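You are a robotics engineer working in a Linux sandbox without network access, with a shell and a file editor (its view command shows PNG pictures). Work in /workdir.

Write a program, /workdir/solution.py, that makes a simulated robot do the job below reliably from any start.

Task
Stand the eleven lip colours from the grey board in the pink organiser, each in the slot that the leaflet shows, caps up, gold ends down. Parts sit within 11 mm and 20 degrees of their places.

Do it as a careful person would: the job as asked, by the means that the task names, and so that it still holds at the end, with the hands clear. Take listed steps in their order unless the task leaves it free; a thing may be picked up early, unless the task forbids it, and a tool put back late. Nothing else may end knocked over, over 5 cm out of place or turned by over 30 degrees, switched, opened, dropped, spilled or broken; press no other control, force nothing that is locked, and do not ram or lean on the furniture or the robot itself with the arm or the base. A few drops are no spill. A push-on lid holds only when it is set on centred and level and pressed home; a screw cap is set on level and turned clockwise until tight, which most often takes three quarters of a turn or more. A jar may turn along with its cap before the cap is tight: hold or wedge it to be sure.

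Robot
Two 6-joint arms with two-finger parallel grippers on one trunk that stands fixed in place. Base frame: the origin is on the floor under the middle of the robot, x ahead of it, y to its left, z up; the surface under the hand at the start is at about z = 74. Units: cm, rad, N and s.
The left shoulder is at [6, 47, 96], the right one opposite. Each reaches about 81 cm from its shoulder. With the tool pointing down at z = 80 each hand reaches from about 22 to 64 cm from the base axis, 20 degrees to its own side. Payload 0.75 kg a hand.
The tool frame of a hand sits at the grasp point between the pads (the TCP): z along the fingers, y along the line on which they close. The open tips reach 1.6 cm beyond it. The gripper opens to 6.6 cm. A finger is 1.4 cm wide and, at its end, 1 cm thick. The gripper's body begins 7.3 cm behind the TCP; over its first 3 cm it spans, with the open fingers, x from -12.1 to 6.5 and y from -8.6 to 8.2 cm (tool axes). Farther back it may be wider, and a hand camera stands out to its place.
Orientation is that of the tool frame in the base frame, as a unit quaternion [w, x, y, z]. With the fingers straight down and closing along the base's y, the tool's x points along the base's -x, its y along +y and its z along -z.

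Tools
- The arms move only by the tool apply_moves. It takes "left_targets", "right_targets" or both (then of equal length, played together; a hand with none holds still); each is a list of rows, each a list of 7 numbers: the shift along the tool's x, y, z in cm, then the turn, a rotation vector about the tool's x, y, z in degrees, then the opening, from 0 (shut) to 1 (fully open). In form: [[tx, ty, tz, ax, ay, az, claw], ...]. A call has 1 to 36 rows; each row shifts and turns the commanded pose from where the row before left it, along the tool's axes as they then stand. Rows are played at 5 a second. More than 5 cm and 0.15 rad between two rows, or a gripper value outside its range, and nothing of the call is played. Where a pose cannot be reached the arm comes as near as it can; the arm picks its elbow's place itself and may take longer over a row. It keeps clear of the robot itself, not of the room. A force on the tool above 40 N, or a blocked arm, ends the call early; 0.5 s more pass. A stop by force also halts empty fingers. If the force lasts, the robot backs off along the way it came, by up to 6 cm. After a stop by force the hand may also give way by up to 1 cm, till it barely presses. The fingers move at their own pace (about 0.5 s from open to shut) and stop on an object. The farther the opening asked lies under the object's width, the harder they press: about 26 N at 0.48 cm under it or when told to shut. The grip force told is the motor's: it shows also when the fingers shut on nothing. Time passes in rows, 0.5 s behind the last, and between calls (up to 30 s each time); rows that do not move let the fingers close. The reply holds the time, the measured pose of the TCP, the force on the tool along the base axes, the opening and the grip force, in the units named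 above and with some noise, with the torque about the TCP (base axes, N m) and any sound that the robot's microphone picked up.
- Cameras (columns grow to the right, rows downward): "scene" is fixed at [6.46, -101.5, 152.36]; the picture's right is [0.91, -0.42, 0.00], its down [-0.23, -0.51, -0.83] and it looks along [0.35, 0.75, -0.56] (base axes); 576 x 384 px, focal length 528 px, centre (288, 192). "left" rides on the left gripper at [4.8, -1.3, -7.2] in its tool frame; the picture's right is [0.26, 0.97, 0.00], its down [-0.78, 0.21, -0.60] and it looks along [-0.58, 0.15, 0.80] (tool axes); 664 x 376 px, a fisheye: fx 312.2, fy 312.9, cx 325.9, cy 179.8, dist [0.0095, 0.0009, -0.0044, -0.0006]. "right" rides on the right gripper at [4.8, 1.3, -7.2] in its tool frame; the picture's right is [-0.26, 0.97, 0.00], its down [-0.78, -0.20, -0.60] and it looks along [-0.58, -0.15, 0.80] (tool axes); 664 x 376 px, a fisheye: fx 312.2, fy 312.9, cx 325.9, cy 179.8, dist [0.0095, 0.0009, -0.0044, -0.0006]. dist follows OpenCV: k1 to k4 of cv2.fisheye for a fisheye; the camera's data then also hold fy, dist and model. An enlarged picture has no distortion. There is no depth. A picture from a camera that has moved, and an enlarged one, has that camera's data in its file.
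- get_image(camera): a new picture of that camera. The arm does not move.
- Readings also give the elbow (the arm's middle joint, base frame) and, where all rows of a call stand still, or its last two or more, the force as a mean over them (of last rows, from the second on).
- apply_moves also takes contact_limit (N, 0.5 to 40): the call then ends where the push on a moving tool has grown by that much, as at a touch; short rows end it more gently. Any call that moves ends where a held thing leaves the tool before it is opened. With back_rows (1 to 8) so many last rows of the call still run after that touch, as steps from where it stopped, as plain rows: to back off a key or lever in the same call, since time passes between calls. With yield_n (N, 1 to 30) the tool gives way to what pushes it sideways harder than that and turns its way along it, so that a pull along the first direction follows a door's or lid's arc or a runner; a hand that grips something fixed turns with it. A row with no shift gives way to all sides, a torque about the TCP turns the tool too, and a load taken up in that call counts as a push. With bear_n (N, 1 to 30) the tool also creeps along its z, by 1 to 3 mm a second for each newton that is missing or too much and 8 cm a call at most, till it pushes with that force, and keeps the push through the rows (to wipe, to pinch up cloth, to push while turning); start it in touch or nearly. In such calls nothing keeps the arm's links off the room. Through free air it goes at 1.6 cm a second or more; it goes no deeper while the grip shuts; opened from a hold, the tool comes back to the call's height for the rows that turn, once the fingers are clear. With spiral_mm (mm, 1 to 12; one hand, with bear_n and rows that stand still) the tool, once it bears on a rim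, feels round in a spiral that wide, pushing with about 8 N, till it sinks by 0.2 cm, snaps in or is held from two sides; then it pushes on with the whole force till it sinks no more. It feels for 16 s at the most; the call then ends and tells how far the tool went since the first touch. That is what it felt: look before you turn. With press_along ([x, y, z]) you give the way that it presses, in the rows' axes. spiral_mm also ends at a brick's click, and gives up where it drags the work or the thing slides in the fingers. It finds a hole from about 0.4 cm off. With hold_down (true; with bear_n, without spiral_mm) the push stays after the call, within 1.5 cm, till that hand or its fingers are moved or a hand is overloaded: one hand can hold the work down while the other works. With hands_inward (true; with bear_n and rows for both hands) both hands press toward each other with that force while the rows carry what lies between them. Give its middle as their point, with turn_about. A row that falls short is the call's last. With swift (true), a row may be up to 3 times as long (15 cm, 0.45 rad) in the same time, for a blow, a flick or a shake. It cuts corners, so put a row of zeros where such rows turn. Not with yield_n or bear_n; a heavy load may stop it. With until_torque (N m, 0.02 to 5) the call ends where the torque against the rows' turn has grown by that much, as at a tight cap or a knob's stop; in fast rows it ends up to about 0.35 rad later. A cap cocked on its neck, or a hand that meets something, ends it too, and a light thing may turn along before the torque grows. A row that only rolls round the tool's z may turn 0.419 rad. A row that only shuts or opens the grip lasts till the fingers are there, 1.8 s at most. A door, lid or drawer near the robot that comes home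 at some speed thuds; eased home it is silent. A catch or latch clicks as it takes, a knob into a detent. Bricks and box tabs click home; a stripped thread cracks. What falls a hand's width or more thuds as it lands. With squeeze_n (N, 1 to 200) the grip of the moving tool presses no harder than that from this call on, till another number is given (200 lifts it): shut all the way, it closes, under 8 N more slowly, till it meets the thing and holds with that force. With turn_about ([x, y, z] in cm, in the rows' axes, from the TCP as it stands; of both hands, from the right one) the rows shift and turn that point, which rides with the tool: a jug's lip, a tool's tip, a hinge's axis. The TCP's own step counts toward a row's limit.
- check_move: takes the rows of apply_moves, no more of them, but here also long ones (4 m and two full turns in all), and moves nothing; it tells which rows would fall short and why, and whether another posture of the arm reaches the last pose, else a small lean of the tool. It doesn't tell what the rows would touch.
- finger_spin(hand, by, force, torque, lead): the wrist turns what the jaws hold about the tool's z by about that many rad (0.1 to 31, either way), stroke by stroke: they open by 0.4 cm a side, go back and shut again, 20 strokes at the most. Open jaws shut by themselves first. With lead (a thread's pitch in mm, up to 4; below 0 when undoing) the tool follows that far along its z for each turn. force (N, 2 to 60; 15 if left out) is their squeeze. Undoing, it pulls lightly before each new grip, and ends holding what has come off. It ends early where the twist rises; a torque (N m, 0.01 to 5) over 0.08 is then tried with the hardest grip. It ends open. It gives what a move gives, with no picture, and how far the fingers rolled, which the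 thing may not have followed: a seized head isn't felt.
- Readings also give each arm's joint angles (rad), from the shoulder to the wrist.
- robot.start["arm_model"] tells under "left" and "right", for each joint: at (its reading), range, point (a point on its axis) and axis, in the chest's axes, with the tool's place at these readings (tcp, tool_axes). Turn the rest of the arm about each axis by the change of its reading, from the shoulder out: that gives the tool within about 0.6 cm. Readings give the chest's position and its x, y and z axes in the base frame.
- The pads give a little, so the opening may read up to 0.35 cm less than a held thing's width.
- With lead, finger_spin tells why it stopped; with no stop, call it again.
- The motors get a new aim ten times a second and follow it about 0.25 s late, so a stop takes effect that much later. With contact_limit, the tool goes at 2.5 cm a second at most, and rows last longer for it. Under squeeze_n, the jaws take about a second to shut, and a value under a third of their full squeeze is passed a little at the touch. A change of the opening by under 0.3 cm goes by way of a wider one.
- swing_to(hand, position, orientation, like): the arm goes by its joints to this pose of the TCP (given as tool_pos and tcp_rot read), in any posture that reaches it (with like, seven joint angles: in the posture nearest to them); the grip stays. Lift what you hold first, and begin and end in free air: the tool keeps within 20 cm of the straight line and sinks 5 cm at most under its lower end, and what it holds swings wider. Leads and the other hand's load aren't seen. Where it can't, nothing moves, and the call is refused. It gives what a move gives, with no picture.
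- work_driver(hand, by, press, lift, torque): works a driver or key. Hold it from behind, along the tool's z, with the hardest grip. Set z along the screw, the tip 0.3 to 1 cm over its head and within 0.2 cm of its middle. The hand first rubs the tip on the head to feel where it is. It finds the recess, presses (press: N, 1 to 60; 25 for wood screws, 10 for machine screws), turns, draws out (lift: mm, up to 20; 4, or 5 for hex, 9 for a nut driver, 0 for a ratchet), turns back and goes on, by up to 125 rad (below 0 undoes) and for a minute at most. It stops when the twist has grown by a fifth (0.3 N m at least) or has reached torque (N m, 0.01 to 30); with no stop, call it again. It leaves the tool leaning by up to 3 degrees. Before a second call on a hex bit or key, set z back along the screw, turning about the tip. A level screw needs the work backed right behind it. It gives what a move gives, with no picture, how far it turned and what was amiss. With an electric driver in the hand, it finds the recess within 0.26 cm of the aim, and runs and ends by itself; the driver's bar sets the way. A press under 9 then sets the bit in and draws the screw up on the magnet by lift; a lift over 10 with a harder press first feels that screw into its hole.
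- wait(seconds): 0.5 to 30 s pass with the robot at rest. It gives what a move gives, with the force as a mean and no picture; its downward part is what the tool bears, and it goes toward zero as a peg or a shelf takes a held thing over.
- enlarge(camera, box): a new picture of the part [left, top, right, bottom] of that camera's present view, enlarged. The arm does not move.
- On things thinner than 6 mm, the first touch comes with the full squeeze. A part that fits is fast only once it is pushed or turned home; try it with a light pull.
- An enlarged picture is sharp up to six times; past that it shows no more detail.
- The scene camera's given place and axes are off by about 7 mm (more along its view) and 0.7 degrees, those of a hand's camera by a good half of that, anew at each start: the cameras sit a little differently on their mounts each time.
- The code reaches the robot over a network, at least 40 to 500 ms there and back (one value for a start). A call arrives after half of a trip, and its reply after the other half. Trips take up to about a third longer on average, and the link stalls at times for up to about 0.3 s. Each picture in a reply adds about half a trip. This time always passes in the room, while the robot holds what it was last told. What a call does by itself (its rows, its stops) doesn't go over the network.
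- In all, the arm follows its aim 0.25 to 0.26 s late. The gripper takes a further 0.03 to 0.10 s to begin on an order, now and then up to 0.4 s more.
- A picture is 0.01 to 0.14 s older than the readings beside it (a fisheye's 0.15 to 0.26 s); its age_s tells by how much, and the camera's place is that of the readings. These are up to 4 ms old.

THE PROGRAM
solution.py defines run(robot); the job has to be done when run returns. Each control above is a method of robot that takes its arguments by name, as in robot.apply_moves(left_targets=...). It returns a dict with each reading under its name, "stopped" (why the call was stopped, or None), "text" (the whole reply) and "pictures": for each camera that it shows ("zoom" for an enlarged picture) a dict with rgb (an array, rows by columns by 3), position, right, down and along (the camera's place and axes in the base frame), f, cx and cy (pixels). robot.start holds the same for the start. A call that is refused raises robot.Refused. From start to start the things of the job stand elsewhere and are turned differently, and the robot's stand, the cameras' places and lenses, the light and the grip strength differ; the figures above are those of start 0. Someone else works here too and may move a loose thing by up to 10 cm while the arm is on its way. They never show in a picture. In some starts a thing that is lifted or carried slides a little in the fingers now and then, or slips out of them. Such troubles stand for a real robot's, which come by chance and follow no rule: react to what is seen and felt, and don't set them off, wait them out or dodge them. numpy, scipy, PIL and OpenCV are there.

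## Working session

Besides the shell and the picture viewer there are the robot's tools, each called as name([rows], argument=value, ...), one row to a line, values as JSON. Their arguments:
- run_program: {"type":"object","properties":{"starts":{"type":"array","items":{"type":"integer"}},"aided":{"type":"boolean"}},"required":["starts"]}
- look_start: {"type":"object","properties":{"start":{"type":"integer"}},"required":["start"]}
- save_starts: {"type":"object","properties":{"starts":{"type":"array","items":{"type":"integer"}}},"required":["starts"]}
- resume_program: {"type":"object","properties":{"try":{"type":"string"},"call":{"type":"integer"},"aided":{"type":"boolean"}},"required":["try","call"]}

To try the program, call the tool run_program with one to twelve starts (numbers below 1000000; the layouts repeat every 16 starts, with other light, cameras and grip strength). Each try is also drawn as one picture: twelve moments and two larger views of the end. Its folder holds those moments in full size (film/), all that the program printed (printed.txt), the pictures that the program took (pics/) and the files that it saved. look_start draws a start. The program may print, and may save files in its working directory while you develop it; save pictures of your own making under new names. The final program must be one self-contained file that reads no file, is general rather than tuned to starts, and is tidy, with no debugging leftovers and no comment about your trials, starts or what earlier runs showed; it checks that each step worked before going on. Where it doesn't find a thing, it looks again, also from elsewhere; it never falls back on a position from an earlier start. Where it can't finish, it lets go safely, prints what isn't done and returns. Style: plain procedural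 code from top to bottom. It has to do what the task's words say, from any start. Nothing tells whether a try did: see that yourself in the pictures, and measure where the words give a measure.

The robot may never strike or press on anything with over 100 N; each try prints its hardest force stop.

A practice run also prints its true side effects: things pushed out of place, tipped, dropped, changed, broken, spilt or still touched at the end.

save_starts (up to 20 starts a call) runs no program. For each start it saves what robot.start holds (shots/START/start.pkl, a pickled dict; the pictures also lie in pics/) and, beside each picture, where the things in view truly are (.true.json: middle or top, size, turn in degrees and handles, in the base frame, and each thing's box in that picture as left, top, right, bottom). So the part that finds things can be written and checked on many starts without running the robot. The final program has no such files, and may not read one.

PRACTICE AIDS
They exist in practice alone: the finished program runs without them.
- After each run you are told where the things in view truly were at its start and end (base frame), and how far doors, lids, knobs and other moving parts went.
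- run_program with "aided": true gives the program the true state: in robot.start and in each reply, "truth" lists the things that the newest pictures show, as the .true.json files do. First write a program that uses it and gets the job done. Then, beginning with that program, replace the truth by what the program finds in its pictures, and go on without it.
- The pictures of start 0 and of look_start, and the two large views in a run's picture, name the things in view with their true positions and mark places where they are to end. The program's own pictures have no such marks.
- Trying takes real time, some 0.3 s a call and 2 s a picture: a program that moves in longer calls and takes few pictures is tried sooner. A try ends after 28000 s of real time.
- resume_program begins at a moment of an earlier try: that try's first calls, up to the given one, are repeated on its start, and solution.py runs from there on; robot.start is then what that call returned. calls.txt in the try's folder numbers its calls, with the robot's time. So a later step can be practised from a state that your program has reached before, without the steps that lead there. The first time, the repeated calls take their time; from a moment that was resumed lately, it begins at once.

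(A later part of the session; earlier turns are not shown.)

```bash
cd /workdir && cat src/g_plan.py
```

```text
# ---------------------------------------------------------------- planning
SLANTS = np.radians([45, 55, 65, 75])  # between the fingers and a part that is held by its cap
GRIP_BELOW_TOP = 1.25
PICK_GAP = 3.4
TIP_ROOM = 0.25  # between the fingertips and the board
LIFT = 4.5
GOOD = 0.45  # a merit with which a move is safe enough; merits are 1 at best, and below 0 if something is in the way


def make_grasp(hand, part, offset, way, slant, twist=0.0):
    """A grip on a lying part, so far from its middle, with the tool's pose in axes that have the cap toward x.

    The fingers lean from the cap's end (way 1) or the foot's (way -1), the camera on that side, twisted about the vertical."""
    x = rot(Z, twist) @ [way * np.sin(slant), 0, -np.cos(slant)]
    z = rot(Z, twist) @ [-way * np.cos(slant), 0, -np.sin(slant)]
    height = 1.62 * np.sin(slant) + 0.7 * abs(np.cos(slant)) + TIP_ROOM - part["radius"]
    p, R = np.array([offset, 0, 0]) - z * height / np.sin(slant), np.column_stack([x, np.cross(z, x), z])
    held = dict(part, foot=([-part["length"] / 2, 0, 0] - p) @ R, axis=R[X])
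    return dict(hand=hand, p=p, R=R, slant=slant, twist=twist, gap=PICK_GAP + 2.5 * abs(twist), held=held)


def grasp_pose(grasp, centre, turn):
    return centre + rot(Z, turn) @ grasp["p"], rot(Z, turn) @ grasp["R"]


def pick_merits(w, part, grasp, centres, turns):
    """How good the grasp is, for the part lying at each of these places."""
    hand, (p, R) = grasp["hand"], grasp_pose(grasp, centres, turns)
    merits = -np.maximum(strain(hand, p, R), strain(hand, p + LIFT * UP, R))
    able = np.isfinite(merits)
    fingers, body = hand_clearance(w, p[able], R[able], grasp["gap"], part)
    merits[able] += np.minimum(1, np.minimum((fingers - 0.05) / 0.7, (body - 0.3) / 1.1))
    return merits


def merit_here(w, part, grasp):
    return pick_merits(w, part, grasp, middle(part)[None], heading_of(part["axis"])[None])[0]


def foot_place(w, part, lean, depth):
    """Where the foot of a part that leans so to the front must be, so far below the rim of its slot."""
    return slot_mouth(w, part) + organiser_pose(w)[1] @ [0, np.tan(lean) * (depth - 0.65), -depth]


def insertion_pose(w, held, bearing, lean, depth):
    """Tool pose that holds the part so deep in its slot, leaning to the front, with the fingers pointing to the bearing.

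    The bearing is counted from the organiser's back."""
    _, O = organiser_pose(w)
    ahead = unit(UP - held["axis"] * held["axis"][Z])
    R = O @ rot(X, lean) @ rot(Z, bearing + np.pi / 2) @ np.array([ahead, np.cross(held["axis"], ahead), held["axis"]])
    return foot_place(w, held, lean, depth) - R @ held["foot"], R


def plan_insertion(w, hand, held):
    """Best way to bring a part held like this into its slot: merit, bearing, lean and depth."""
    if held["kind"] == "tint":  # square: its faces must stay along the slot's walls
        sides, twists = grid([0, -90, 90], [0, -8, 8]).T
    else:
        sides, twists = np.arange(-180, 180, 10), 0
    bearings = np.radians(sides + twists)
    best = dict(merit=-np.inf)
    for lean, depth, cost in ((0, 1.6, 0), (0, 1.1, 0.15), (6, 1.3, 0.2), (-6, 1.3, 0.2), (11, 1.3, 0.35)):
        if lean < 0 and held["row"] < 2:
            continue
        p, R = insertion_pose(w, held, bearings, np.radians(lean), depth)
        fingers, body = hand_clearance(w, p, R, 2 * held["radius"] + 0.4, held)
        merits = np.minimum(1, np.minimum((fingers + 0.3) / 0.7, (body - 0.2) / 1.2)) - cost - np.abs(twists) / 80 - np.abs(sides) / 3000
        merits -= np.max([strain(hand, p + step, R) for step in (0, (depth + 4) * UP, entry_step(w, held, 1), entry_step(w, held, -1))], 0)
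        if merits.max() > best["merit"]:
            best = dict(merit=merits.max(), bearing=bearings[merits.argmax()], lean=np.radians(lean), depth=depth)
    return best


def entry_step(w, part, side):
    """From the slot to the place before it (side 1) or behind it (side -1) from which the part is brought in."""
    return organiser_pose(w)[1] @ [0, -2.5 * side if side > 0 or part["row"] == 2 else 0, 3.5]


def cap_grasps(w, part):
    """Grips on the cap that let the part go into its slot, each with the merit of that."""
    grasps = [make_grasp(hand, part, part["length"] / 2 - GRIP_BELOW_TOP, 1, slant) for hand in HANDS for slant in SLANTS]
    for grasp in grasps:
        grasp["merit"] = plan_insertion(w, grasp["hand"], grasp["held"])["merit"] - 0.2 * abs(grasp["slant"] - np.radians(58))
    return [grasp for grasp in grasps if grasp["merit"] > -np.inf]


def carry_grasps(part, twists=(0,)):
    """Grips that serve to lay the part elsewhere."""
    reach = part["length"] / 2 - 1.8
    return [dict(make_grasp(hand, part, offset, way, slant, twist), merit=1 - 0.03 * abs(offset) - 0.12 * abs(slant - 1.5) - 1.5 * abs(twist))
            for hand in HANDS for offset in (0, -reach, reach) for way in (1, -1)
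            for slant in np.radians([45, 60, 75, 90, 105, 120]) for twist in np.radians(twists)]


def takings(w, part):
    """The ways to take a part where it lies, as (merit, grasp), the best first."""
    ways = [(min(merit_here(w, part, grasp), grasp["merit"]), grasp) for grasp in carry_grasps(part, (0, -20, 20))]
    return sorted(ways, key=lambda way: -way[0])


def free_places(w, part):
    """Middles and headings at which the part can lie on free felt, and what each costs."""
    x, y, turns = grid(np.arange(-12, 12.1, 2), np.arange(-26, 26.1, 2), np.radians(np.arange(0, 360, 15))).T
    centres = from_board(w, np.column_stack([x, y, np.full(len(x), part["radius"])]))
    rods = rod_points(dict(part, foot=centres - heading(turns) * part["length"] / 2, axis=heading(turns)))
    edge = (BOARD_HALF - np.abs(on_board(w, rods)[..., :2])).min((1, 2))
    room = clearance(w, rods, part).min(1)
    cost = 0.002 * norm(centres - middle(part)) + 0.06 * np.maximum(4 - room, 0) + 0.05 * np.maximum(5 - edge, 0)
    free = (edge > 2) & (room >= min(2.3, room[edge > 2].max()))
    return centres[free], turns[free], cost[free]


def plan_move(w, part, later=None):
    """The next move for a part: merit, grasp and, unless it goes into its slot now, the place to lay it.

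    With a later state of the world the part is only laid down, at a place where it can be taken then."""
    finals = cap_grasps(later or w, part)
    if not finals:
        return dict(merit=-np.inf)
    direct = [dict(merit=-np.inf)]
    for grasp in [] if later else finals:
        pick = merit_here(w, part, grasp)
        direct.append(dict(merit=min(pick, grasp["merit"]) + 0.1 * (pick + grasp["merit"] - 2), grasp=grasp, place=None))
    best = max(direct, key=lambda move: move["merit"])
    ceiling = max(grasp["merit"] for grasp in finals)
    if best["merit"] > min(0.6, ceiling - 0.25):
        return best

    # Work back from the slot: what is the part worth at each place, with one more laying allowed in each round?
    centres, turns, cost = free_places(w, part)

    def merits_there(world, grasps):
        return np.array([np.clip(pick_merits(world, part, grasp, centres, turns), -9, grasp["merit"]) for grasp in grasps])

    def onward(laying):
        return np.minimum(laying, worth) - cost + 0.05 * (laying + worth - 2)

    here, grasps = zip(*takings(w, part)[:30])
    first, further = merits_there(w, grasps), merits_there(later or w, carry_grasps(part))
    worth = merits_there(later or w, finals).max(0)
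    for _ in range(3):
        merits = np.minimum(here, onward(first).max(1)) + 0.05 * (np.maximum(here, -9) - 1) - 0.08
        g = merits.argmax()
        if merits[g] > best["merit"]:
            place = onward(first)[g].argmax()
            best = dict(merit=merits[g], grasp=grasps[g], place=(centres[place], turns[place]))
        worth = np.maximum(worth, np.minimum(further, onward(further).max(1, keepdims=True)).max(0) - 0.12)
    return best


def with_standing(w, parts):
    names = [part["name"] for part in parts]
    return dict(w, parts=[stood(w, part) if part["name"] in names else part for part in w["parts"]])


def row_order(w, parts):
    """The parts of one row from the left or from the right, whichever leaves the fingers more room."""
    def merit(order):
        merits = [max([-9] + [grasp["merit"] for grasp in cap_grasps(with_standing(w, order[:i]), part)]) for i, part in enumerate(order)]
        return min(merits) + np.mean(merits)

    return max(parts, parts[::-1], key=merit) if len(parts) > 1 else parts


def shut_in(w, later, part):
    """Is the part easy to take now, but no longer in that later state?"""
    return takings(later, part)[0][0] < min(GOOD, takings(w, part)[0][0] - 0.2)
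```

```bash
cd /workdir && cat src/i_skill.py src/y_start.py
```

```text
# ---------------------------------------------------------------- picking, laying and standing
TCP = np.zeros(3)
STEP = RIM[1] - RIM[0]
# Where to aim within the slot, try after try, if the foot comes down on the rim.
AIMS = 0.2 * np.array([(0, 0), (0, 0), (0, 1), (0, -1), (1, 0), (-1, 0), (0, 0), (1, 1), (-1, 1), (1, -1), (-1, -1)])


def still_held(w, hand, part):
    """Is the part still between the fingers? If not, it counts as lost where the hand is."""
    arm = w[hand]
    if arm["held"] and arm["gap"] < 2 * part["radius"] - 0.5:
        part.update(carried(arm["held"], *tool_pose(w, hand)), state="lost")
        arm["held"] = None
    return arm["held"] is not None


def lower(w, hand, point, targets):
    """Bring a point of the tool down through the targets. False if something holds it up."""
    for target in targets:
        if nudge(w, hand, point, target)[Z] > 0.35 and nudge(w, hand, point, target)[Z] > 0.35:
            return False
    return True


def come_down(w, hand, p, R):
    """From above a tool pose near the board down to it. False if something is in the way."""
    return follow(w, hand, line(w, hand, tool_pose(w, hand), (p + 1.7 * UP, R)), 2) and lower(w, hand, TCP, [p + 0.7 * UP, p])


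def pick(w, part, grasp):
    """Take a lying part and lift it. False if it is not there, or cannot be taken as planned."""
    hand = grasp["hand"]
    use(w, hand)
    set_gap(w, hand, PICK_GAP)
    planned = merit_here(w, part, grasp)
    for _ in range(2):
        p, R = grasp_pose(grasp, middle(part), heading_of(part["axis"]))
        if not travel(w, hand, joints_for(w, hand, p + LIFT * UP, R)):
            return False
        fit, quality = fit_rod(w, take_view(w, hand, part), part, np.cross(UP, part["axis"]), np.array([0.8, 0.2, 1.0, 0.01, 0.15]))
        if quality < 0.25:
            part["state"] = "lost"
            return False
        moved = norm(rod_points(fit) - rod_points(part)).max()
        part.update(lying_at(part, middle(fit), heading_of(fit["axis"])))
        if moved < 1:
            break
    if merit_here(w, part, grasp) < min(planned, GOOD) - 0.3:
        return False

    p, R = grasp_pose(grasp, middle(part), heading_of(part["axis"]))
    if come_down(w, hand, p, R):
        set_gap(w, hand, 0)
        if abs(w[hand]["gap"] - 2 * part["radius"] + 0.1) < 0.35:
            p, R = tool_pose(w, hand)
            w[hand]["held"] = dict(part, foot=(part["foot"] - p) @ R * [1, 0, 1], axis=unit(part["axis"] @ R * [1, 0, 1]))
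            w[hand]["grasp"], part["state"] = grasp, "held"
            shift(w, hand, LIFT * UP)
            return still_held(w, hand, part)
        set_gap(w, hand, PICK_GAP)
    shift(w, hand, LIFT * UP)
    part["state"] = "lost"
    return False


def lay(w, hand, part, place, gap_allowed=0.9):
    """Lay the held part on the board, if it gets that near to it. False if it is still held."""
    p, R = grasp_pose(w[hand]["grasp"], *place)
    if travel(w, hand, joints_for(w, hand, p + LIFT * UP, R)) and still_held(w, hand, part):
        come_down(w, hand, p + 0.05 * UP, R)
        if still_held(w, hand, part) and norm(tool_pose(w, hand)[0] - p) < gap_allowed:
            set_gap(w, hand, PICK_GAP)
            w[hand]["held"] = None
            part.update(lying_at(part, *place))
        shift(w, hand, LIFT * UP)
    return not still_held(w, hand, part)


def put_down(w, hand):
    """Lay what the hand may hold at the easiest free place, or at the next if that is taken after all."""
    for part in parts_that_are(w, "held"):
        if still_held(w, hand, part):
            centres, turns, cost = free_places(w, part)
            merits = pick_merits(w, part, w[hand]["grasp"], centres, turns) - cost
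            for gap_allowed in (0.9, 0.9, 0.9, 1.8, 1.8, 3):
                best = merits.argmax()
                if lay(w, hand, part, (centres[best], turns[best]), gap_allowed):
                    break
                merits[norm(centres - centres[best]) < 6] -= 1


def measure_hold(w, hand, known=True):
    """See how the part sits in the fingers. Gives how far its foot is from where it was thought to be; None if unclear."""
    arm = w[hand]
    view = take_view(w, hand, carried(arm["held"], *tool_pose(w, hand)))
    p, R = tool_pose(w, hand)
    before = carried(arm["held"], p, R)
    for trust in (0.08, 0.02) if known else (0.02,):
        fit, quality = fit_rod(w, view, before, R[:, Y], np.array([0.12, 0.5, 0.8, 0.22, 0.035]), trust)
        if quality > 0.58:
            break
    if quality < 0.4:
        return None
    arm["held"] = dict(arm["held"], foot=(fit["foot"] - p) @ R, axis=fit["axis"] @ R)
    return norm(np.cross(fit["foot"] - before["foot"], fit["axis"])) if quality > 0.5 else None


def hover_height(part):
    """Above the slot's rim, and above the higher wall behind it if there is one."""
    return 1.0 + STEP * (part["row"] < 2)


def come_to_slot(w, hand, plan):
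    """Bring the held part over its slot from the side that has the most room. False if it did not get there."""
    held = w[hand]["held"]
    hover, R = insertion_pose(w, held, plan["bearing"], plan["lean"], -hover_height(held))
    steps = np.array([(0, -2.5, 1), (0, 2.5, 1), (-2.5, 0, 1), (2.5, 0, 1), (0, 0, 2), (0, -1.5, 4), (0, 0, 5), (0, 0, 8), (0, 0, 0.5)])
    ways = hover + np.array([1, 0.7, 0.4])[:, None, None] * (steps @ organiser_pose(w)[1].T)
    room = room_round(w, hand, joints_for(w, hand, ways, R).reshape(-1, 6)).reshape(3, -1)
    merits = np.minimum(room[0], 2) + 3 * np.minimum(room.min(0), 0.6) - strain(hand, ways[0], R) - 0.03 * norm(steps)
    entry = ways[0, merits.argmax()]
    return travel(w, hand, joints_for(w, hand, entry, R)) and follow(w, hand, line(w, hand, tool_pose(w, hand), (hover, R)), 1.5)


def lower_into_slot(w, hand, plan, aside):
    """From over the slot, line the foot up, so far aside, and lower it. True if it is then seen to be deep in the slot."""
    held = w[hand]["held"]
    aside = organiser_pose(w)[1][:, :2] @ aside
    for height in hover_height(held) - np.array([0.3, 0.5, 0.65, 0.75]):
        if norm(nudge(w, hand, held["foot"], foot_place(w, held, plan["lean"], -height) + aside)[:2]) < 0.08:
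            break
    depths = [-0.35] * (held["row"] < 2) + [0.5, plan["depth"]]
    if not lower(w, hand, held["foot"], [foot_place(w, held, plan["lean"], depth) + aside for depth in depths]):
        return False
    measure_hold(w, hand)
    x, y, z = (carried(w[hand]["held"], *tool_pose(w, hand))["foot"] - slot_mouth(w, held)) @ organiser_pose(w)[1]
    return max(abs(x), abs(y)) < 0.8 and z < -0.5


def stands(w, hand, part):
    """Does the hand's camera show the part standing on the floor of its slot?"""
    upright = stood(w, part)
    view = take_view(w, hand, upright)
    fit, quality = fit_rod(w, view, upright, organiser_pose(w)[1][:, X], np.array([0.7, 0.7, 0.4, 0.18, 0.18]))
    miss = middle(fit) - middle(upright)
    return quality > 0.52 and norm(miss[:2]) < 1.3 and abs(miss[Z]) < 0.6


def let_go(w, hand, part):
    """Let the part drop the rest of its slot's depth, draw the fingers off and check that it stands."""
    set_gap(w, hand, w[hand]["gap"] + 0.7)
    w[hand]["held"] = None
    part.update(stood(w, part))
    shift(w, hand, 4 * UP)
    if not stands(w, hand, part):
        view = look_at(w, hand, organiser_pose(w)[0] + 4.5 * UP, 25)
        if not (view and check_organiser(w, view) and stands(w, hand, part)):
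            part["state"] = "lost"


def inspect(w, hand, part):
    """From a posture like the one at the slot, find the organiser and see how the part sits. False if either fails."""
    plan = plan_insertion(w, hand, w[hand]["held"])
    posture = joints_for(w, hand, *insertion_pose(w, w[hand]["held"], plan["bearing"], plan["lean"], -6))
    for distance in (25, 30, 36):
        view = look_at(w, hand, organiser_pose(w)[0] + 4.5 * UP, distance, posture)
        if not still_held(w, hand, part):
            return False
        if view and check_organiser(w, view):
            scan(w, view)
            return measure_hold(w, hand, known=False) is not None
    locate_organiser(w)
    return False


def line_up(w, hand, plan, wary):
    """Over the slot, follow the part if it has slid. False if that is unclear or, if wary, the rims are out of place."""
    for _ in range(3):
        view = take_view(w, hand)
        if wary and not rims_in_place(w, view):
            return False
        sight_organiser(w, view, 0.03)
        slid = measure_hold(w, hand)
        if slid is None or slid < 0.25:
            return slid is not None
        hover = insertion_pose(w, w[hand]["held"], plan["bearing"], plan["lean"], -hover_height(w[hand]["held"]))
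        follow(w, hand, line(w, hand, tool_pose(w, hand), hover), 1.5)
    return False


def insert(w, hand, part):
    """Stand the held part in its slot. It stays held if that cannot be done."""
    for attempt in range(6):
        if not still_held(w, hand, part) or plan_insertion(w, hand, w[hand]["held"])["merit"] < -0.5:
            return
        if not inspect(w, hand, part):
            continue
        plan = plan_insertion(w, hand, w[hand]["held"])
        if plan["merit"] < -0.5 or not come_to_slot(w, hand, plan) or not still_held(w, hand, part):
            continue
        if line_up(w, hand, plan, wary=attempt < 2):
            if lower_into_slot(w, hand, plan, AIMS[part["misses"] % len(AIMS)]) and still_held(w, hand, part):
                return let_go(w, hand, part)
            part["misses"] += 1
        shift(w, hand, (plan["depth"] + 2) * UP)


# ---------------------------------------------------------------- the job
def begin(robot):
    w = dict(robot=robot, parts=leaflet_parts(), board=np.array([47.0, -3.0, 0.0]))
    w["estimate"] = np.r_[np.zeros(24), 45, -3, 74.8, 0]
    w["covariance"] = np.diag(np.r_[ARM_DOUBT, ARM_DOUBT, 10, 10, 0.15, 3] ** 2)
    for hand in HANDS:
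        p, R = pose_read(robot.start, hand)
        picture = robot.start["pictures"][hand]
        w[hand] = dict(lens=picture, camera_axes=R.T @ picture_axes(picture), camera_offset=picture["position"] - p - R @ camera_mount(hand),
                       lag=FIRST_LAG.copy(), usual_lag=FIRST_LAG.copy(), opening=1.0, held=None)
    note(w, robot.start)
    for hand in HANDS:
        rest(w, hand)
    return w


def survey(w):
    """Find the organiser, calibrate both arms, and find the board and the parts. False if the job cannot begin."""
    if not locate_organiser(w):
        return False
    views = []
    for hand in HANDS:
        sighted = calibrate(w, hand)
        if len(sighted) < 4:
            return False
        learn_felt(w, hand, [aim(w, view) for view in sighted])
        for x, y in ((0, 14), (-5, 22), (5, 22)):
            views.append(look_at(w, hand, from_board(w, np.array([x, -SIDE[hand] * y, 1])), 29))
        views += sighted
    views = sorted((aim(w, view) for view in views if view), key=lambda view: view["axes"][Z, Z])
    fit_board(w, views)
    for view in views:
        if parts_that_are(w, "lost"):
            scan(w, view)
    return True


def find_lost(w):
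    """Search for all lost parts; those that stay lost are given up for now."""
    if not find_parts(w, parts_that_are(w, "lost")):
        for part in parts_that_are(w, "lost"):
            part["state"] = "missing"


def make_move(w, part, move):
    hand = move["grasp"]["hand"]
    if pick(w, part, move["grasp"]):
        if move["place"]:
            lay(w, hand, part, move["place"])
        else:
            insert(w, hand, part)
        put_down(w, hand)


def stand(w, part):
    """Get one part into its slot, first laying aside the parts that it would shut in."""
    for other in parts_that_are(w, "lying"):
        near = norm((middle(other) - slot_mouth(w, part))[:2]) < 16
        if other is not part and near and shut_in(w, with_standing(w, [part]), other):
            move = plan_move(w, other, with_standing(w, [part] + [p for p in w["parts"] if p["row"] > other["row"]]))
            if move["merit"] > 0 and not parts_that_are(w, "held"):
                make_move(w, other, move)
    for _ in range(9):
        find_lost(w)
        if part["state"] != "lying" or parts_that_are(w, "held"):
            return
        move = plan_move(w, part)
        if move["merit"] < -0.4:
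            return
        make_move(w, part, move)


def check_all(w):
    """Look at the organiser from above; a part that is not seen in its slot from any side counts as lost."""
    unseen = parts_that_are(w, "standing")
    for hand, distance in (("right", 25), ("left", 25), ("right", 29), ("left", 29)):
        view = look_at(w, hand, organiser_pose(w)[0] + 4.5 * UP, distance) if unseen else None
        if view:
            check_organiser(w, view)
            unseen = [part for part in unseen if not stands(w, hand, part)]
    for part in unseen:
        part["state"] = "lost"


def fill_organiser(w):
    """Follow the leaflet's steps, check the whole, and go over it again for what is amiss."""
    for _ in range(3):
        for row in (2, 1, 0):
            for part in row_order(w, [part for part in w["parts"] if part["row"] == row and part["state"] != "standing"]):
                stand(w, part)
        check_all(w)
        if len(parts_that_are(w, "standing")) == len(w["parts"]):
            return
        for part in parts_that_are(w, "missing"):
            part["state"] = "lost"


def run(robot):
    w = begin(robot)
    try:
        if survey(w):
            fill_organiser(w)
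        else:
            print("The organiser could not be made out.")
    except (robot.Refused, np.linalg.LinAlgError) as trouble:
        print("Stopped early:", trouble)
    for hand in HANDS:
        put_down(w, hand)
        park(w, hand)
    left = [part["name"] for part in w["parts"] if part["state"] != "standing"]
    print("Not in the organiser: " + ", ".join(left) if left else "All eleven lip colours stand in their slots.")
```

```bash
cd /workdir && cat src/d_cam.py src/e_org.py
```

```text
# ---------------------------------------------------------------- cameras
def camera_mount(hand):
    return np.array([4.83, 1.28 * SIDE[hand], -7.235])


def picture_axes(picture):
    return np.column_stack([picture[name] for name in ("right", "down", "along")])


def camera_pose(w, hand, q, errors=None):
    """Where the hand's camera truly is at these joint readings."""
    errors = w["estimate"][ARM_ERRORS[hand]] if errors is None else errors
    p, R = forward(hand, q + errors[:6])
    return p + R @ (camera_mount(hand) + errors[9:12]), R @ w[hand]["camera_axes"] @ rot_vec(errors[6:9])


def aim(w, view):
    view["position"], view["axes"] = camera_pose(w, view["hand"], view["q"])
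    return view


def pixels(lens, local):
    """Pixels of points given in the camera's axes."""
    sideways, depth = local[..., :2], local[..., 2:]
    if lens.get("model") != "fisheye":
        return sideways / np.maximum(depth, 0.1) * lens["f"] + [lens["cx"], lens["cy"]]
    radius = norm(sideways)[..., None] + 1e-9
    angle = np.arctan2(radius, depth)
    bent = angle * np.polyval([*lens["dist"][::-1], 1], np.minimum(angle, 1.3) ** 2)
    return sideways / radius * bent * [lens["f"], lens["fy"]] + [lens["cx"], lens["cy"]]


def project(view, points):
    return pixels(view, (points - view["position"]) @ view["axes"])


def take_view(w, hand, part=None):
    """A picture from the hand's camera; with a part, enlarged round it."""
    arm = w[hand]
    time.sleep(0.3)  # a picture is older than its readings, so the arm must have been still for a while
    if part is None:
        picture = w["robot"].get_image(camera=hand)["pictures"][hand]
    else:
        position, axes = camera_pose(w, hand, arm["q"])
        size = np.array(arm["lens"]["rgb"].shape[1::-1])
        around = (rod_points(part)[:, None] - position) @ axes + 2.0 * heading(np.arange(8) * np.pi / 4)
        at = np.clip(pixels(arm["lens"], around).reshape(-1, 2), 0, size)
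        half = int(np.clip(np.ptp(at, axis=0).max() / 2, 70, size[1] // 2))
        centre = np.clip((at.min(0) + at.max(0)) / 2, half, size - half).astype(int)
        picture = w["robot"].enlarge(camera=hand, box=np.r_[centre - half, centre + half].tolist())["pictures"]["zoom"]
    R = picture_axes(picture) @ arm["camera_axes"].T
    arm["q"] = inverse(hand, picture["position"] - arm["camera_offset"] - R @ camera_mount(hand), R)
    return aim(w, dict(picture, hand=hand, q=arm["q"], gap=arm["gap"], held=arm["held"]))


def sample(image, at):
    """The image at these pixels; not a number outside it."""
    flat = at.reshape(len(at), -1, 2).astype(np.float32)
    values = cv2.remap(image, flat, None, cv2.INTER_LINEAR, borderValue=(np.nan,) * 3)
    return values.reshape(at.shape[:-1] + image.shape[2:])


def in_picture(view, points, margin=4):
    at = project(view, points)
    return np.all((at > margin) & (at < np.array(view["rgb"].shape[1::-1]) - margin), -1)


def behind_fingers(w, view, points):
    """Which points the hand's own fingers hide from its camera."""
    p, R = tool_pose(w, view["hand"], view["q"])
    eye, local = (view["position"] - p) @ R, (points - p) @ R
    ray = unit(local - eye)
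    hidden = ray[..., Z] < 0.2
    for z in np.r_[np.arange(-7.4, -4.6, 0.25), np.arange(-4.4, 1.9, 0.6)]:
        way = (z - eye[Z]) / np.maximum(ray[..., Z], 1e-3)
        x, y = eye[X] + way * ray[..., X], np.abs(eye[Y] + way * ray[..., Y]) - view["gap"] / 2
        low, high, thick = finger_section(z)
        hidden |= (way > 0) & (local[..., Z] > z) & (x > low - 0.1) & (x < high + 0.15) & (y > 0.14) & (y < (thick + 0.1 if z > -4.5 else 6))
    return hidden


def behind_things(w, view, points, but=None):
    """Which points the organiser or a part hides from the camera."""
    ray = points[:, None] + unit(view["position"] - points)[:, None] * np.arange(0.7, 14, 0.6)[:, None]
    hidden = organiser_distance(w, ray).min(1) < -0.05
    parts = parts_that_are(w, "lying") + parts_that_are(w, "standing")
    if view["held"]:
        parts.append(carried(view["held"], *tool_pose(w, view["hand"], view["q"])))
    for part in parts:
        if not (but and part["name"] == but["name"]):
            hidden |= rod_distance(ray, part).min(1) < (0.35 if part["state"] == "standing" else 0.1)
    return hidden


def viewpoints(w, hand, point, distance, tilts=(0, 15, 30, 45)):
    """Joint readings that aim the camera at the point from this distance, and the cost of each."""
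    tilt, bearing, roll = np.radians(grid(tilts, np.arange(0, 360, 45), np.arange(0, 360, 30))).T
    past_fingers = rot(X, np.radians(-22 if w[hand]["held"] else -12))
    R = rot(Z, bearing) @ rot(Y, np.pi - tilt) @ rot(Z, roll) @ past_fingers @ w[hand]["camera_axes"].T
    p = point - distance * (rot(Z, bearing) @ rot(Y, np.pi - tilt))[..., Z] - R @ camera_mount(hand)
    cost = strain(hand, p, R) + tilt
    q, cost = joints_for(w, hand, p, R)[cost < np.inf], cost[cost < np.inf]
    free = room_round(w, hand, q) > 3
    return q[free], cost[free]


def look_at(w, hand, point, distance, like=None):
    """A picture of the point from above, from a posture like the given or the present one; None if there is none."""
    use(w, hand)
    if not w[hand]["held"] and w[hand]["opening"] < 1:
        set_gap(w, hand, FULL_OPENING)
    q, cost = viewpoints(w, hand, point, distance)
    if not len(q):
        return None
    unlike = 0.1 * np.abs(q - w[hand]["q"]).max(1) if like is None else 0.6 * norm((q - like) * [2, 2, 2, 0.6, 1, 0.6])
    return take_view(w, hand) if travel(w, hand, q[np.argmin(cost + unlike)]) else None


def top_view(view, image, height, area, scale):
    """The image as seen from above on a level plane over the area (x0, y0, x1, y1); rows go along x. Also the points."""
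    x, y = np.arange(area[0], area[2], 1 / scale), np.arange(area[1], area[3], 1 / scale)
    points = grid(x, y, [height]).reshape(len(x), len(y), 3)
    return sample(image, project(view, points)), points


def blur(image, sigma):
    return cv2.GaussianBlur(image, (0, 0), sigma)


# ---------------------------------------------------------------- finding the organiser, and calibrating against it
WORK_AREA = (22, -42, 74, 38)
ARM_DOUBT = np.r_[np.radians([0.8, 0.8, 0.8, 3, 3, 3, 0.5, 0.5, 0.5]), 0.5, 0.4, 0.7]
ARM_DRIFT = np.r_[np.radians([0.02, 0.02, 0.02, 0.05, 0.05, 0.05]), np.zeros(6)]
VIEW_DOUBT = np.r_[np.radians([0.12] * 3), [0.025] * 3]  # of a single picture's pose


def rim_model():
    """Points on the middle of the organiser's rims, with the direction of the rim at each and its row."""
    shares = (0.23, 0.41, 0.59, 0.77)
    rims = [((i - 2 + t) * PITCH, (j - 1.5) * PITCH, RIM[min(j, 2)], 1, 0, 0) for j in range(4) for i in range(4) for t in shares]
    rims += [((i - 2) * PITCH, (j - 1.5 + t) * PITCH, RIM[j], 0, 1, 0) for j in range(3) for i in range(5) for t in shares]
    return np.hsplit(np.array(rims), 2)


RIM_POINTS, RIM_WAYS = rim_model()


def log_brightness(view):
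    return np.log(view["rgb"].astype(np.float32).mean(2) + 10)


def ridge_image(brightness, per_cm):
    """High on thin bright bands, such as the rims."""
    return np.clip(blur(brightness, 0.13 * per_cm) - blur(brightness, 0.42 * per_cm), -0.15, 0.15)


def find_rims(view, brightness, points, ways, reach):
    """Pixel of the rim near each point, searched across it; the direction across; and how plain the rim is there."""
    at = project(view, points)
    along = project(view, points + 0.2 * ways) - at
    across = unit(along)[:, ::-1] * [-1, 1]
    half = np.abs(((project(view, points + WALL / 2 * np.cross(UP, ways)) - at) * across).sum(1))[:, None]
    steps = np.arange(-reach, reach + 0.01, 0.5)

    def level(offset):
        centre = at[:, None] + (steps + offset)[..., None] * across[:, None]
        return np.mean([sample(brightness, centre + k * along[:, None]) for k in (-1, -0.5, 0, 0.5, 1)], 0)

    rise, fall = level(1.2 - half) - level(-1.2 - half), level(half - 1.2) - level(half + 1.2)
    offset, strength = peaks(np.minimum(rise, fall) + 0.3 * (rise + fall), steps)
    return at + offset[:, None] * across, across, strength


def peaks(scores, steps):
    """Place and height of the maximum in each row of scores."""
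    scores = np.nan_to_num(scores)
    rows, best = np.arange(len(scores)), np.argmax(scores[:, 1:-1], 1) + 1
    before, top, after = scores[rows, best - 1], scores[rows, best], scores[rows, best + 1]
    return steps[best] + (steps[1] - steps[0]) * np.clip((before - after) / (2 * (before - 2 * top + after) - 1e-9), -1, 1), top


def open_rims(w, view):
    """The points of the rims that a view should show, and the rim's direction at each; in the organiser's axes."""
    points = placed(RIM_POINTS, *organiser_pose(w))
    shown = in_picture(view, points) & ~behind_fingers(w, view, points) & ~behind_things(w, view, points)
    return RIM_POINTS[shown], RIM_WAYS[shown]


def rims_in_place(w, view):
    """Are the few rims that a close view shows where they are expected?"""
    (model, ways), (place, R) = open_rims(w, view), organiser_pose(w)
    if len(model) < 6:
        return True
    reach = 0.3 * view["f"] / norm(place + 4.5 * UP - view["position"])
    return np.mean(find_rims(view, blur(log_brightness(view), 0.8), placed(model, place, R), ways @ R.T, reach)[2] > 0.1) > 0.58


def fit_organiser(w, view):
    """Fit the estimate to the rims in a view. Gives (share of the rims in view that were found, estimate, covariance)."""
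    hand = view["hand"]
    mean = np.r_[w["estimate"], np.zeros(6)]
    covariance = np.diag(np.r_[np.zeros(28), VIEW_DOUBT ** 2])
    covariance[:28, :28] = w["covariance"]

    def posed(x):
        position, axes = camera_pose(w, hand, view["q"], x[ARM_ERRORS[hand]])
        camera = dict(view, position=position + x[31:34], axes=axes @ rot_vec(x[28:31]))
        return camera, x[ORGANISER][:3], rot(Z, x[ORGANISER][3])

    def seen_at(x, points):
        camera, place, R = posed(x)
        return project(camera, placed(points, place, R))

    model, ways = open_rims(w, aim(w, view))
    failed = (0, w["estimate"], w["covariance"])
    if len(model) < 20:
        return failed
    per_cm = norm(seen_at(mean, model + 0.1 * ways) - seen_at(mean, model)).mean() / 0.1
    brightness = log_brightness(view)
    smooth = blur(brightness, 0.8)

    def settle(start):
        x, spread = robust_fit(lambda x: (seen_at(x, model[::5]) - start[::5]).ravel(), mean, mean, covariance, 0.1 * per_cm, 1e3)
        for reach in np.array([0.6, 0.4, 0.25, 0.15]) * per_cm:
            camera, place, R = posed(x)
            found, across, strength = find_rims(camera, smooth, placed(model, place, R), ways @ R.T, max(reach, 2.5))
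            plain = strength > 0.06
            if plain.sum() < 12:
                return failed

            def miss(x):
                return ((seen_at(x, model[plain]) - found[plain]) * across[plain]).sum(1)

            x, spread = robust_fit(miss, x, mean, covariance, 0.05 * per_cm, reach / 5)
        hits = np.zeros(len(model), bool)
        hits[plain] = np.abs(miss(x)) < max(0.8, 0.05 * per_cm)
        return min(hits[ways[:, axis] == 1].sum() / (np.sum(ways[:, axis] == 1) + 2) for axis in (X, Y)), x[:28], spread[:28, :28]

    # Slide and turn the whole pattern over the picture, as far as the estimate is in doubt.
    expected = seen_at(mean, model)
    slope = np.array([(seen_at(mean + step, model[:1]) - expected[:1])[0] / 1e-4 for step in 1e-4 * np.eye(34)])
    doubt = np.clip(3 * np.sqrt(np.diag(slope.T @ covariance @ slope).max()) / per_cm, 0.9, 6)
    slides = grid(*[np.arange(-doubt, doubt + 0.01, 0.15)] * 2)
    turned = [seen_at(mean, model @ rot(Z, turn)) for turn in np.radians(np.arange(-4, 5) * min(2.5, doubt))]
    ridges = ridge_image(brightness, per_cm)
    match = np.array([np.nan_to_num(sample(ridges, pattern + per_cm * slides[:, None])).mean(1) for pattern in turned])
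    best = failed
    for _ in range(3):
        turn, slide = np.unravel_index(match.argmax(), match.shape)
        if best[0] < 0.5 and match[turn, slide] > -1:
            best = max(best, settle(turned[turn] + per_cm * slides[slide]), key=lambda fit: fit[0])
        match[:, norm(slides - slides[slide]) < 0.7] = -1

    # The pattern also fits fairly well one slot aside, so the fit must stand out from those neighbours.
    for _ in range(4):
        if not 0.3 < best[0] < 0.88:
            break
        aside = [seen_at(np.r_[best[1], np.zeros(6)], model + [x * PITCH, y * PITCH, 0]) for x, y in ((1, 0), (-1, 0), (0, 1), (0, -1))]
        rivals = [settle(start) for start in aside if np.abs((start - expected).mean(0)).max() < (doubt + 0.5) * per_cm]
        rival = max(rivals, key=lambda fit: fit[0], default=failed)
        if rival[0] <= best[0]:
            return best if rival[0] < best[0] - 0.07 else failed
        best = rival
    return best


def accept(w, view, estimate, covariance):
    w["estimate"], w["covariance"] = estimate, covariance
    aim(w, view)
    for part in w["parts"]:
        if part["state"] == "standing":
            part.update(stood(w, part))


def sight_organiser(w, view, may_have_moved=0.01, enough=0.55):
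    """Improve the estimate with a view of the organiser. False if it is not seen where it is expected."""
    drift = np.zeros(28)
    drift[ARM_ERRORS[view["hand"]]] = ARM_DRIFT
    drift[ORGANISER] = may_have_moved * np.array([1, 1, 0, 0.15])
    w["covariance"] = w["covariance"] + np.diag(drift ** 2)
    share, estimate, covariance = fit_organiser(w, view)
    if share > enough:
        accept(w, view, estimate, covariance)
    return share > enough


def search_organiser(w, view):
    """Look for the pattern of rims all over a view, in every heading. True if it is found."""
    scale, half = 5, 38
    brightness = log_brightness(view)
    ridges = []
    for height in RIM:
        top, points = top_view(view, brightness, board_height(w) + height, WORK_AREA, scale)
        ridges.append(np.nan_to_num(ridge_image(top, 1.3 * scale)))
    guesses = []
    for turn in np.radians(np.arange(0, 360, 5)):
        match = 0
        for height, image in zip(RIM, ridges):
            cells = np.round(RIM_POINTS[RIM_POINTS[:, Z] == height] @ rot(Z, -turn) * scale).astype(int) + half
            pattern = np.zeros((2 * half + 1,) * 2, np.float32)
            pattern[cells[:, X], cells[:, Y]] = 1
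            match = match + cv2.filter2D(image, -1, pattern, borderType=cv2.BORDER_CONSTANT)
        guesses.append((match.max(), *points.reshape(-1, 3)[match.argmax(), :2], turn))
    guesses = [guess for i, guess in enumerate(guesses) if guess[0] >= max(guesses[i - 1][0], guesses[(i + 1) % len(guesses)][0])]
    covariance = w["covariance"].copy()
    loose = [24, 25, 27]
    covariance[loose, :] = covariance[:, loose] = 0
    covariance[loose, loose] = 4, 4, 0.03
    fits = []
    for _, x, y, turn in sorted(guesses, reverse=True)[:4]:
        trial = dict(w, estimate=np.r_[w["estimate"][:24], x, y, board_height(w), turn], covariance=covariance)
        trial["parts"] = [stood(trial, part) for part in w["parts"] if part["state"] == "standing"]
        fits.append(fit_organiser(trial, view))
        if fits[-1][0] > 0.8:
            break
    share, estimate, covariance = max(fits, key=lambda fit: fit[0])
    if share > 0.65:
        accept(w, view, estimate, covariance)
    return share > 0.65


def check_organiser(w, view):
    """Find the organiser in a view that should show all of it, though someone may have moved it. True if that worked."""
    return sight_organiser(w, view, 0.15, 0.8) or search_organiser(w, view) or sight_organiser(w, view)


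def locate_organiser(w):
    """Find the organiser afresh, from one place after another, and confirm it from above. True if that worked."""
    for hand, x, y in (("right", 45, -5), ("left", 45, 3), ("right", 45, -17), ("left", 45, 15), ("right", 36, -5), ("left", 54, 0)):
        view = look_at(w, hand, np.array([x, y, board_height(w) + 4]), 31)
        if view and search_organiser(w, view):
            view = look_at(w, hand, organiser_pose(w)[0] + 4.5 * UP, 25)
            if view and search_organiser(w, view):
                return True
    return False


def calibrate(w, hand):
    """Sight the organiser from postures as unlike each other as may be. Gives the views in which that worked."""
    use(w, hand)
    visited, views = [], []
    for distance in (25, 19, 23, 18, 22, 18, 21, 19, 24, 20, 22, 25):
        q, cost = viewpoints(w, hand, organiser_pose(w)[0] + 4.5 * UP, distance, (0, 20, 35, 48) if views else (0, 20, 30))
        if len(q) and len(views) < 7:
            novelty = np.min([norm((q - old) * [2, 2, 2, 1, 2, 0.6]) for old in visited], 0) if visited else -cost
            visited.append(q[np.argmax(novelty - 0.25 * np.abs(q - w[hand]["q"]).max(1) - 0.3 * cost)])
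            travel(w, hand, visited[-1])
            view = take_view(w, hand)
            if sight_organiser(w, view, enough=0.78) or search_organiser(w, view):
                views.append(view)
    return views
```

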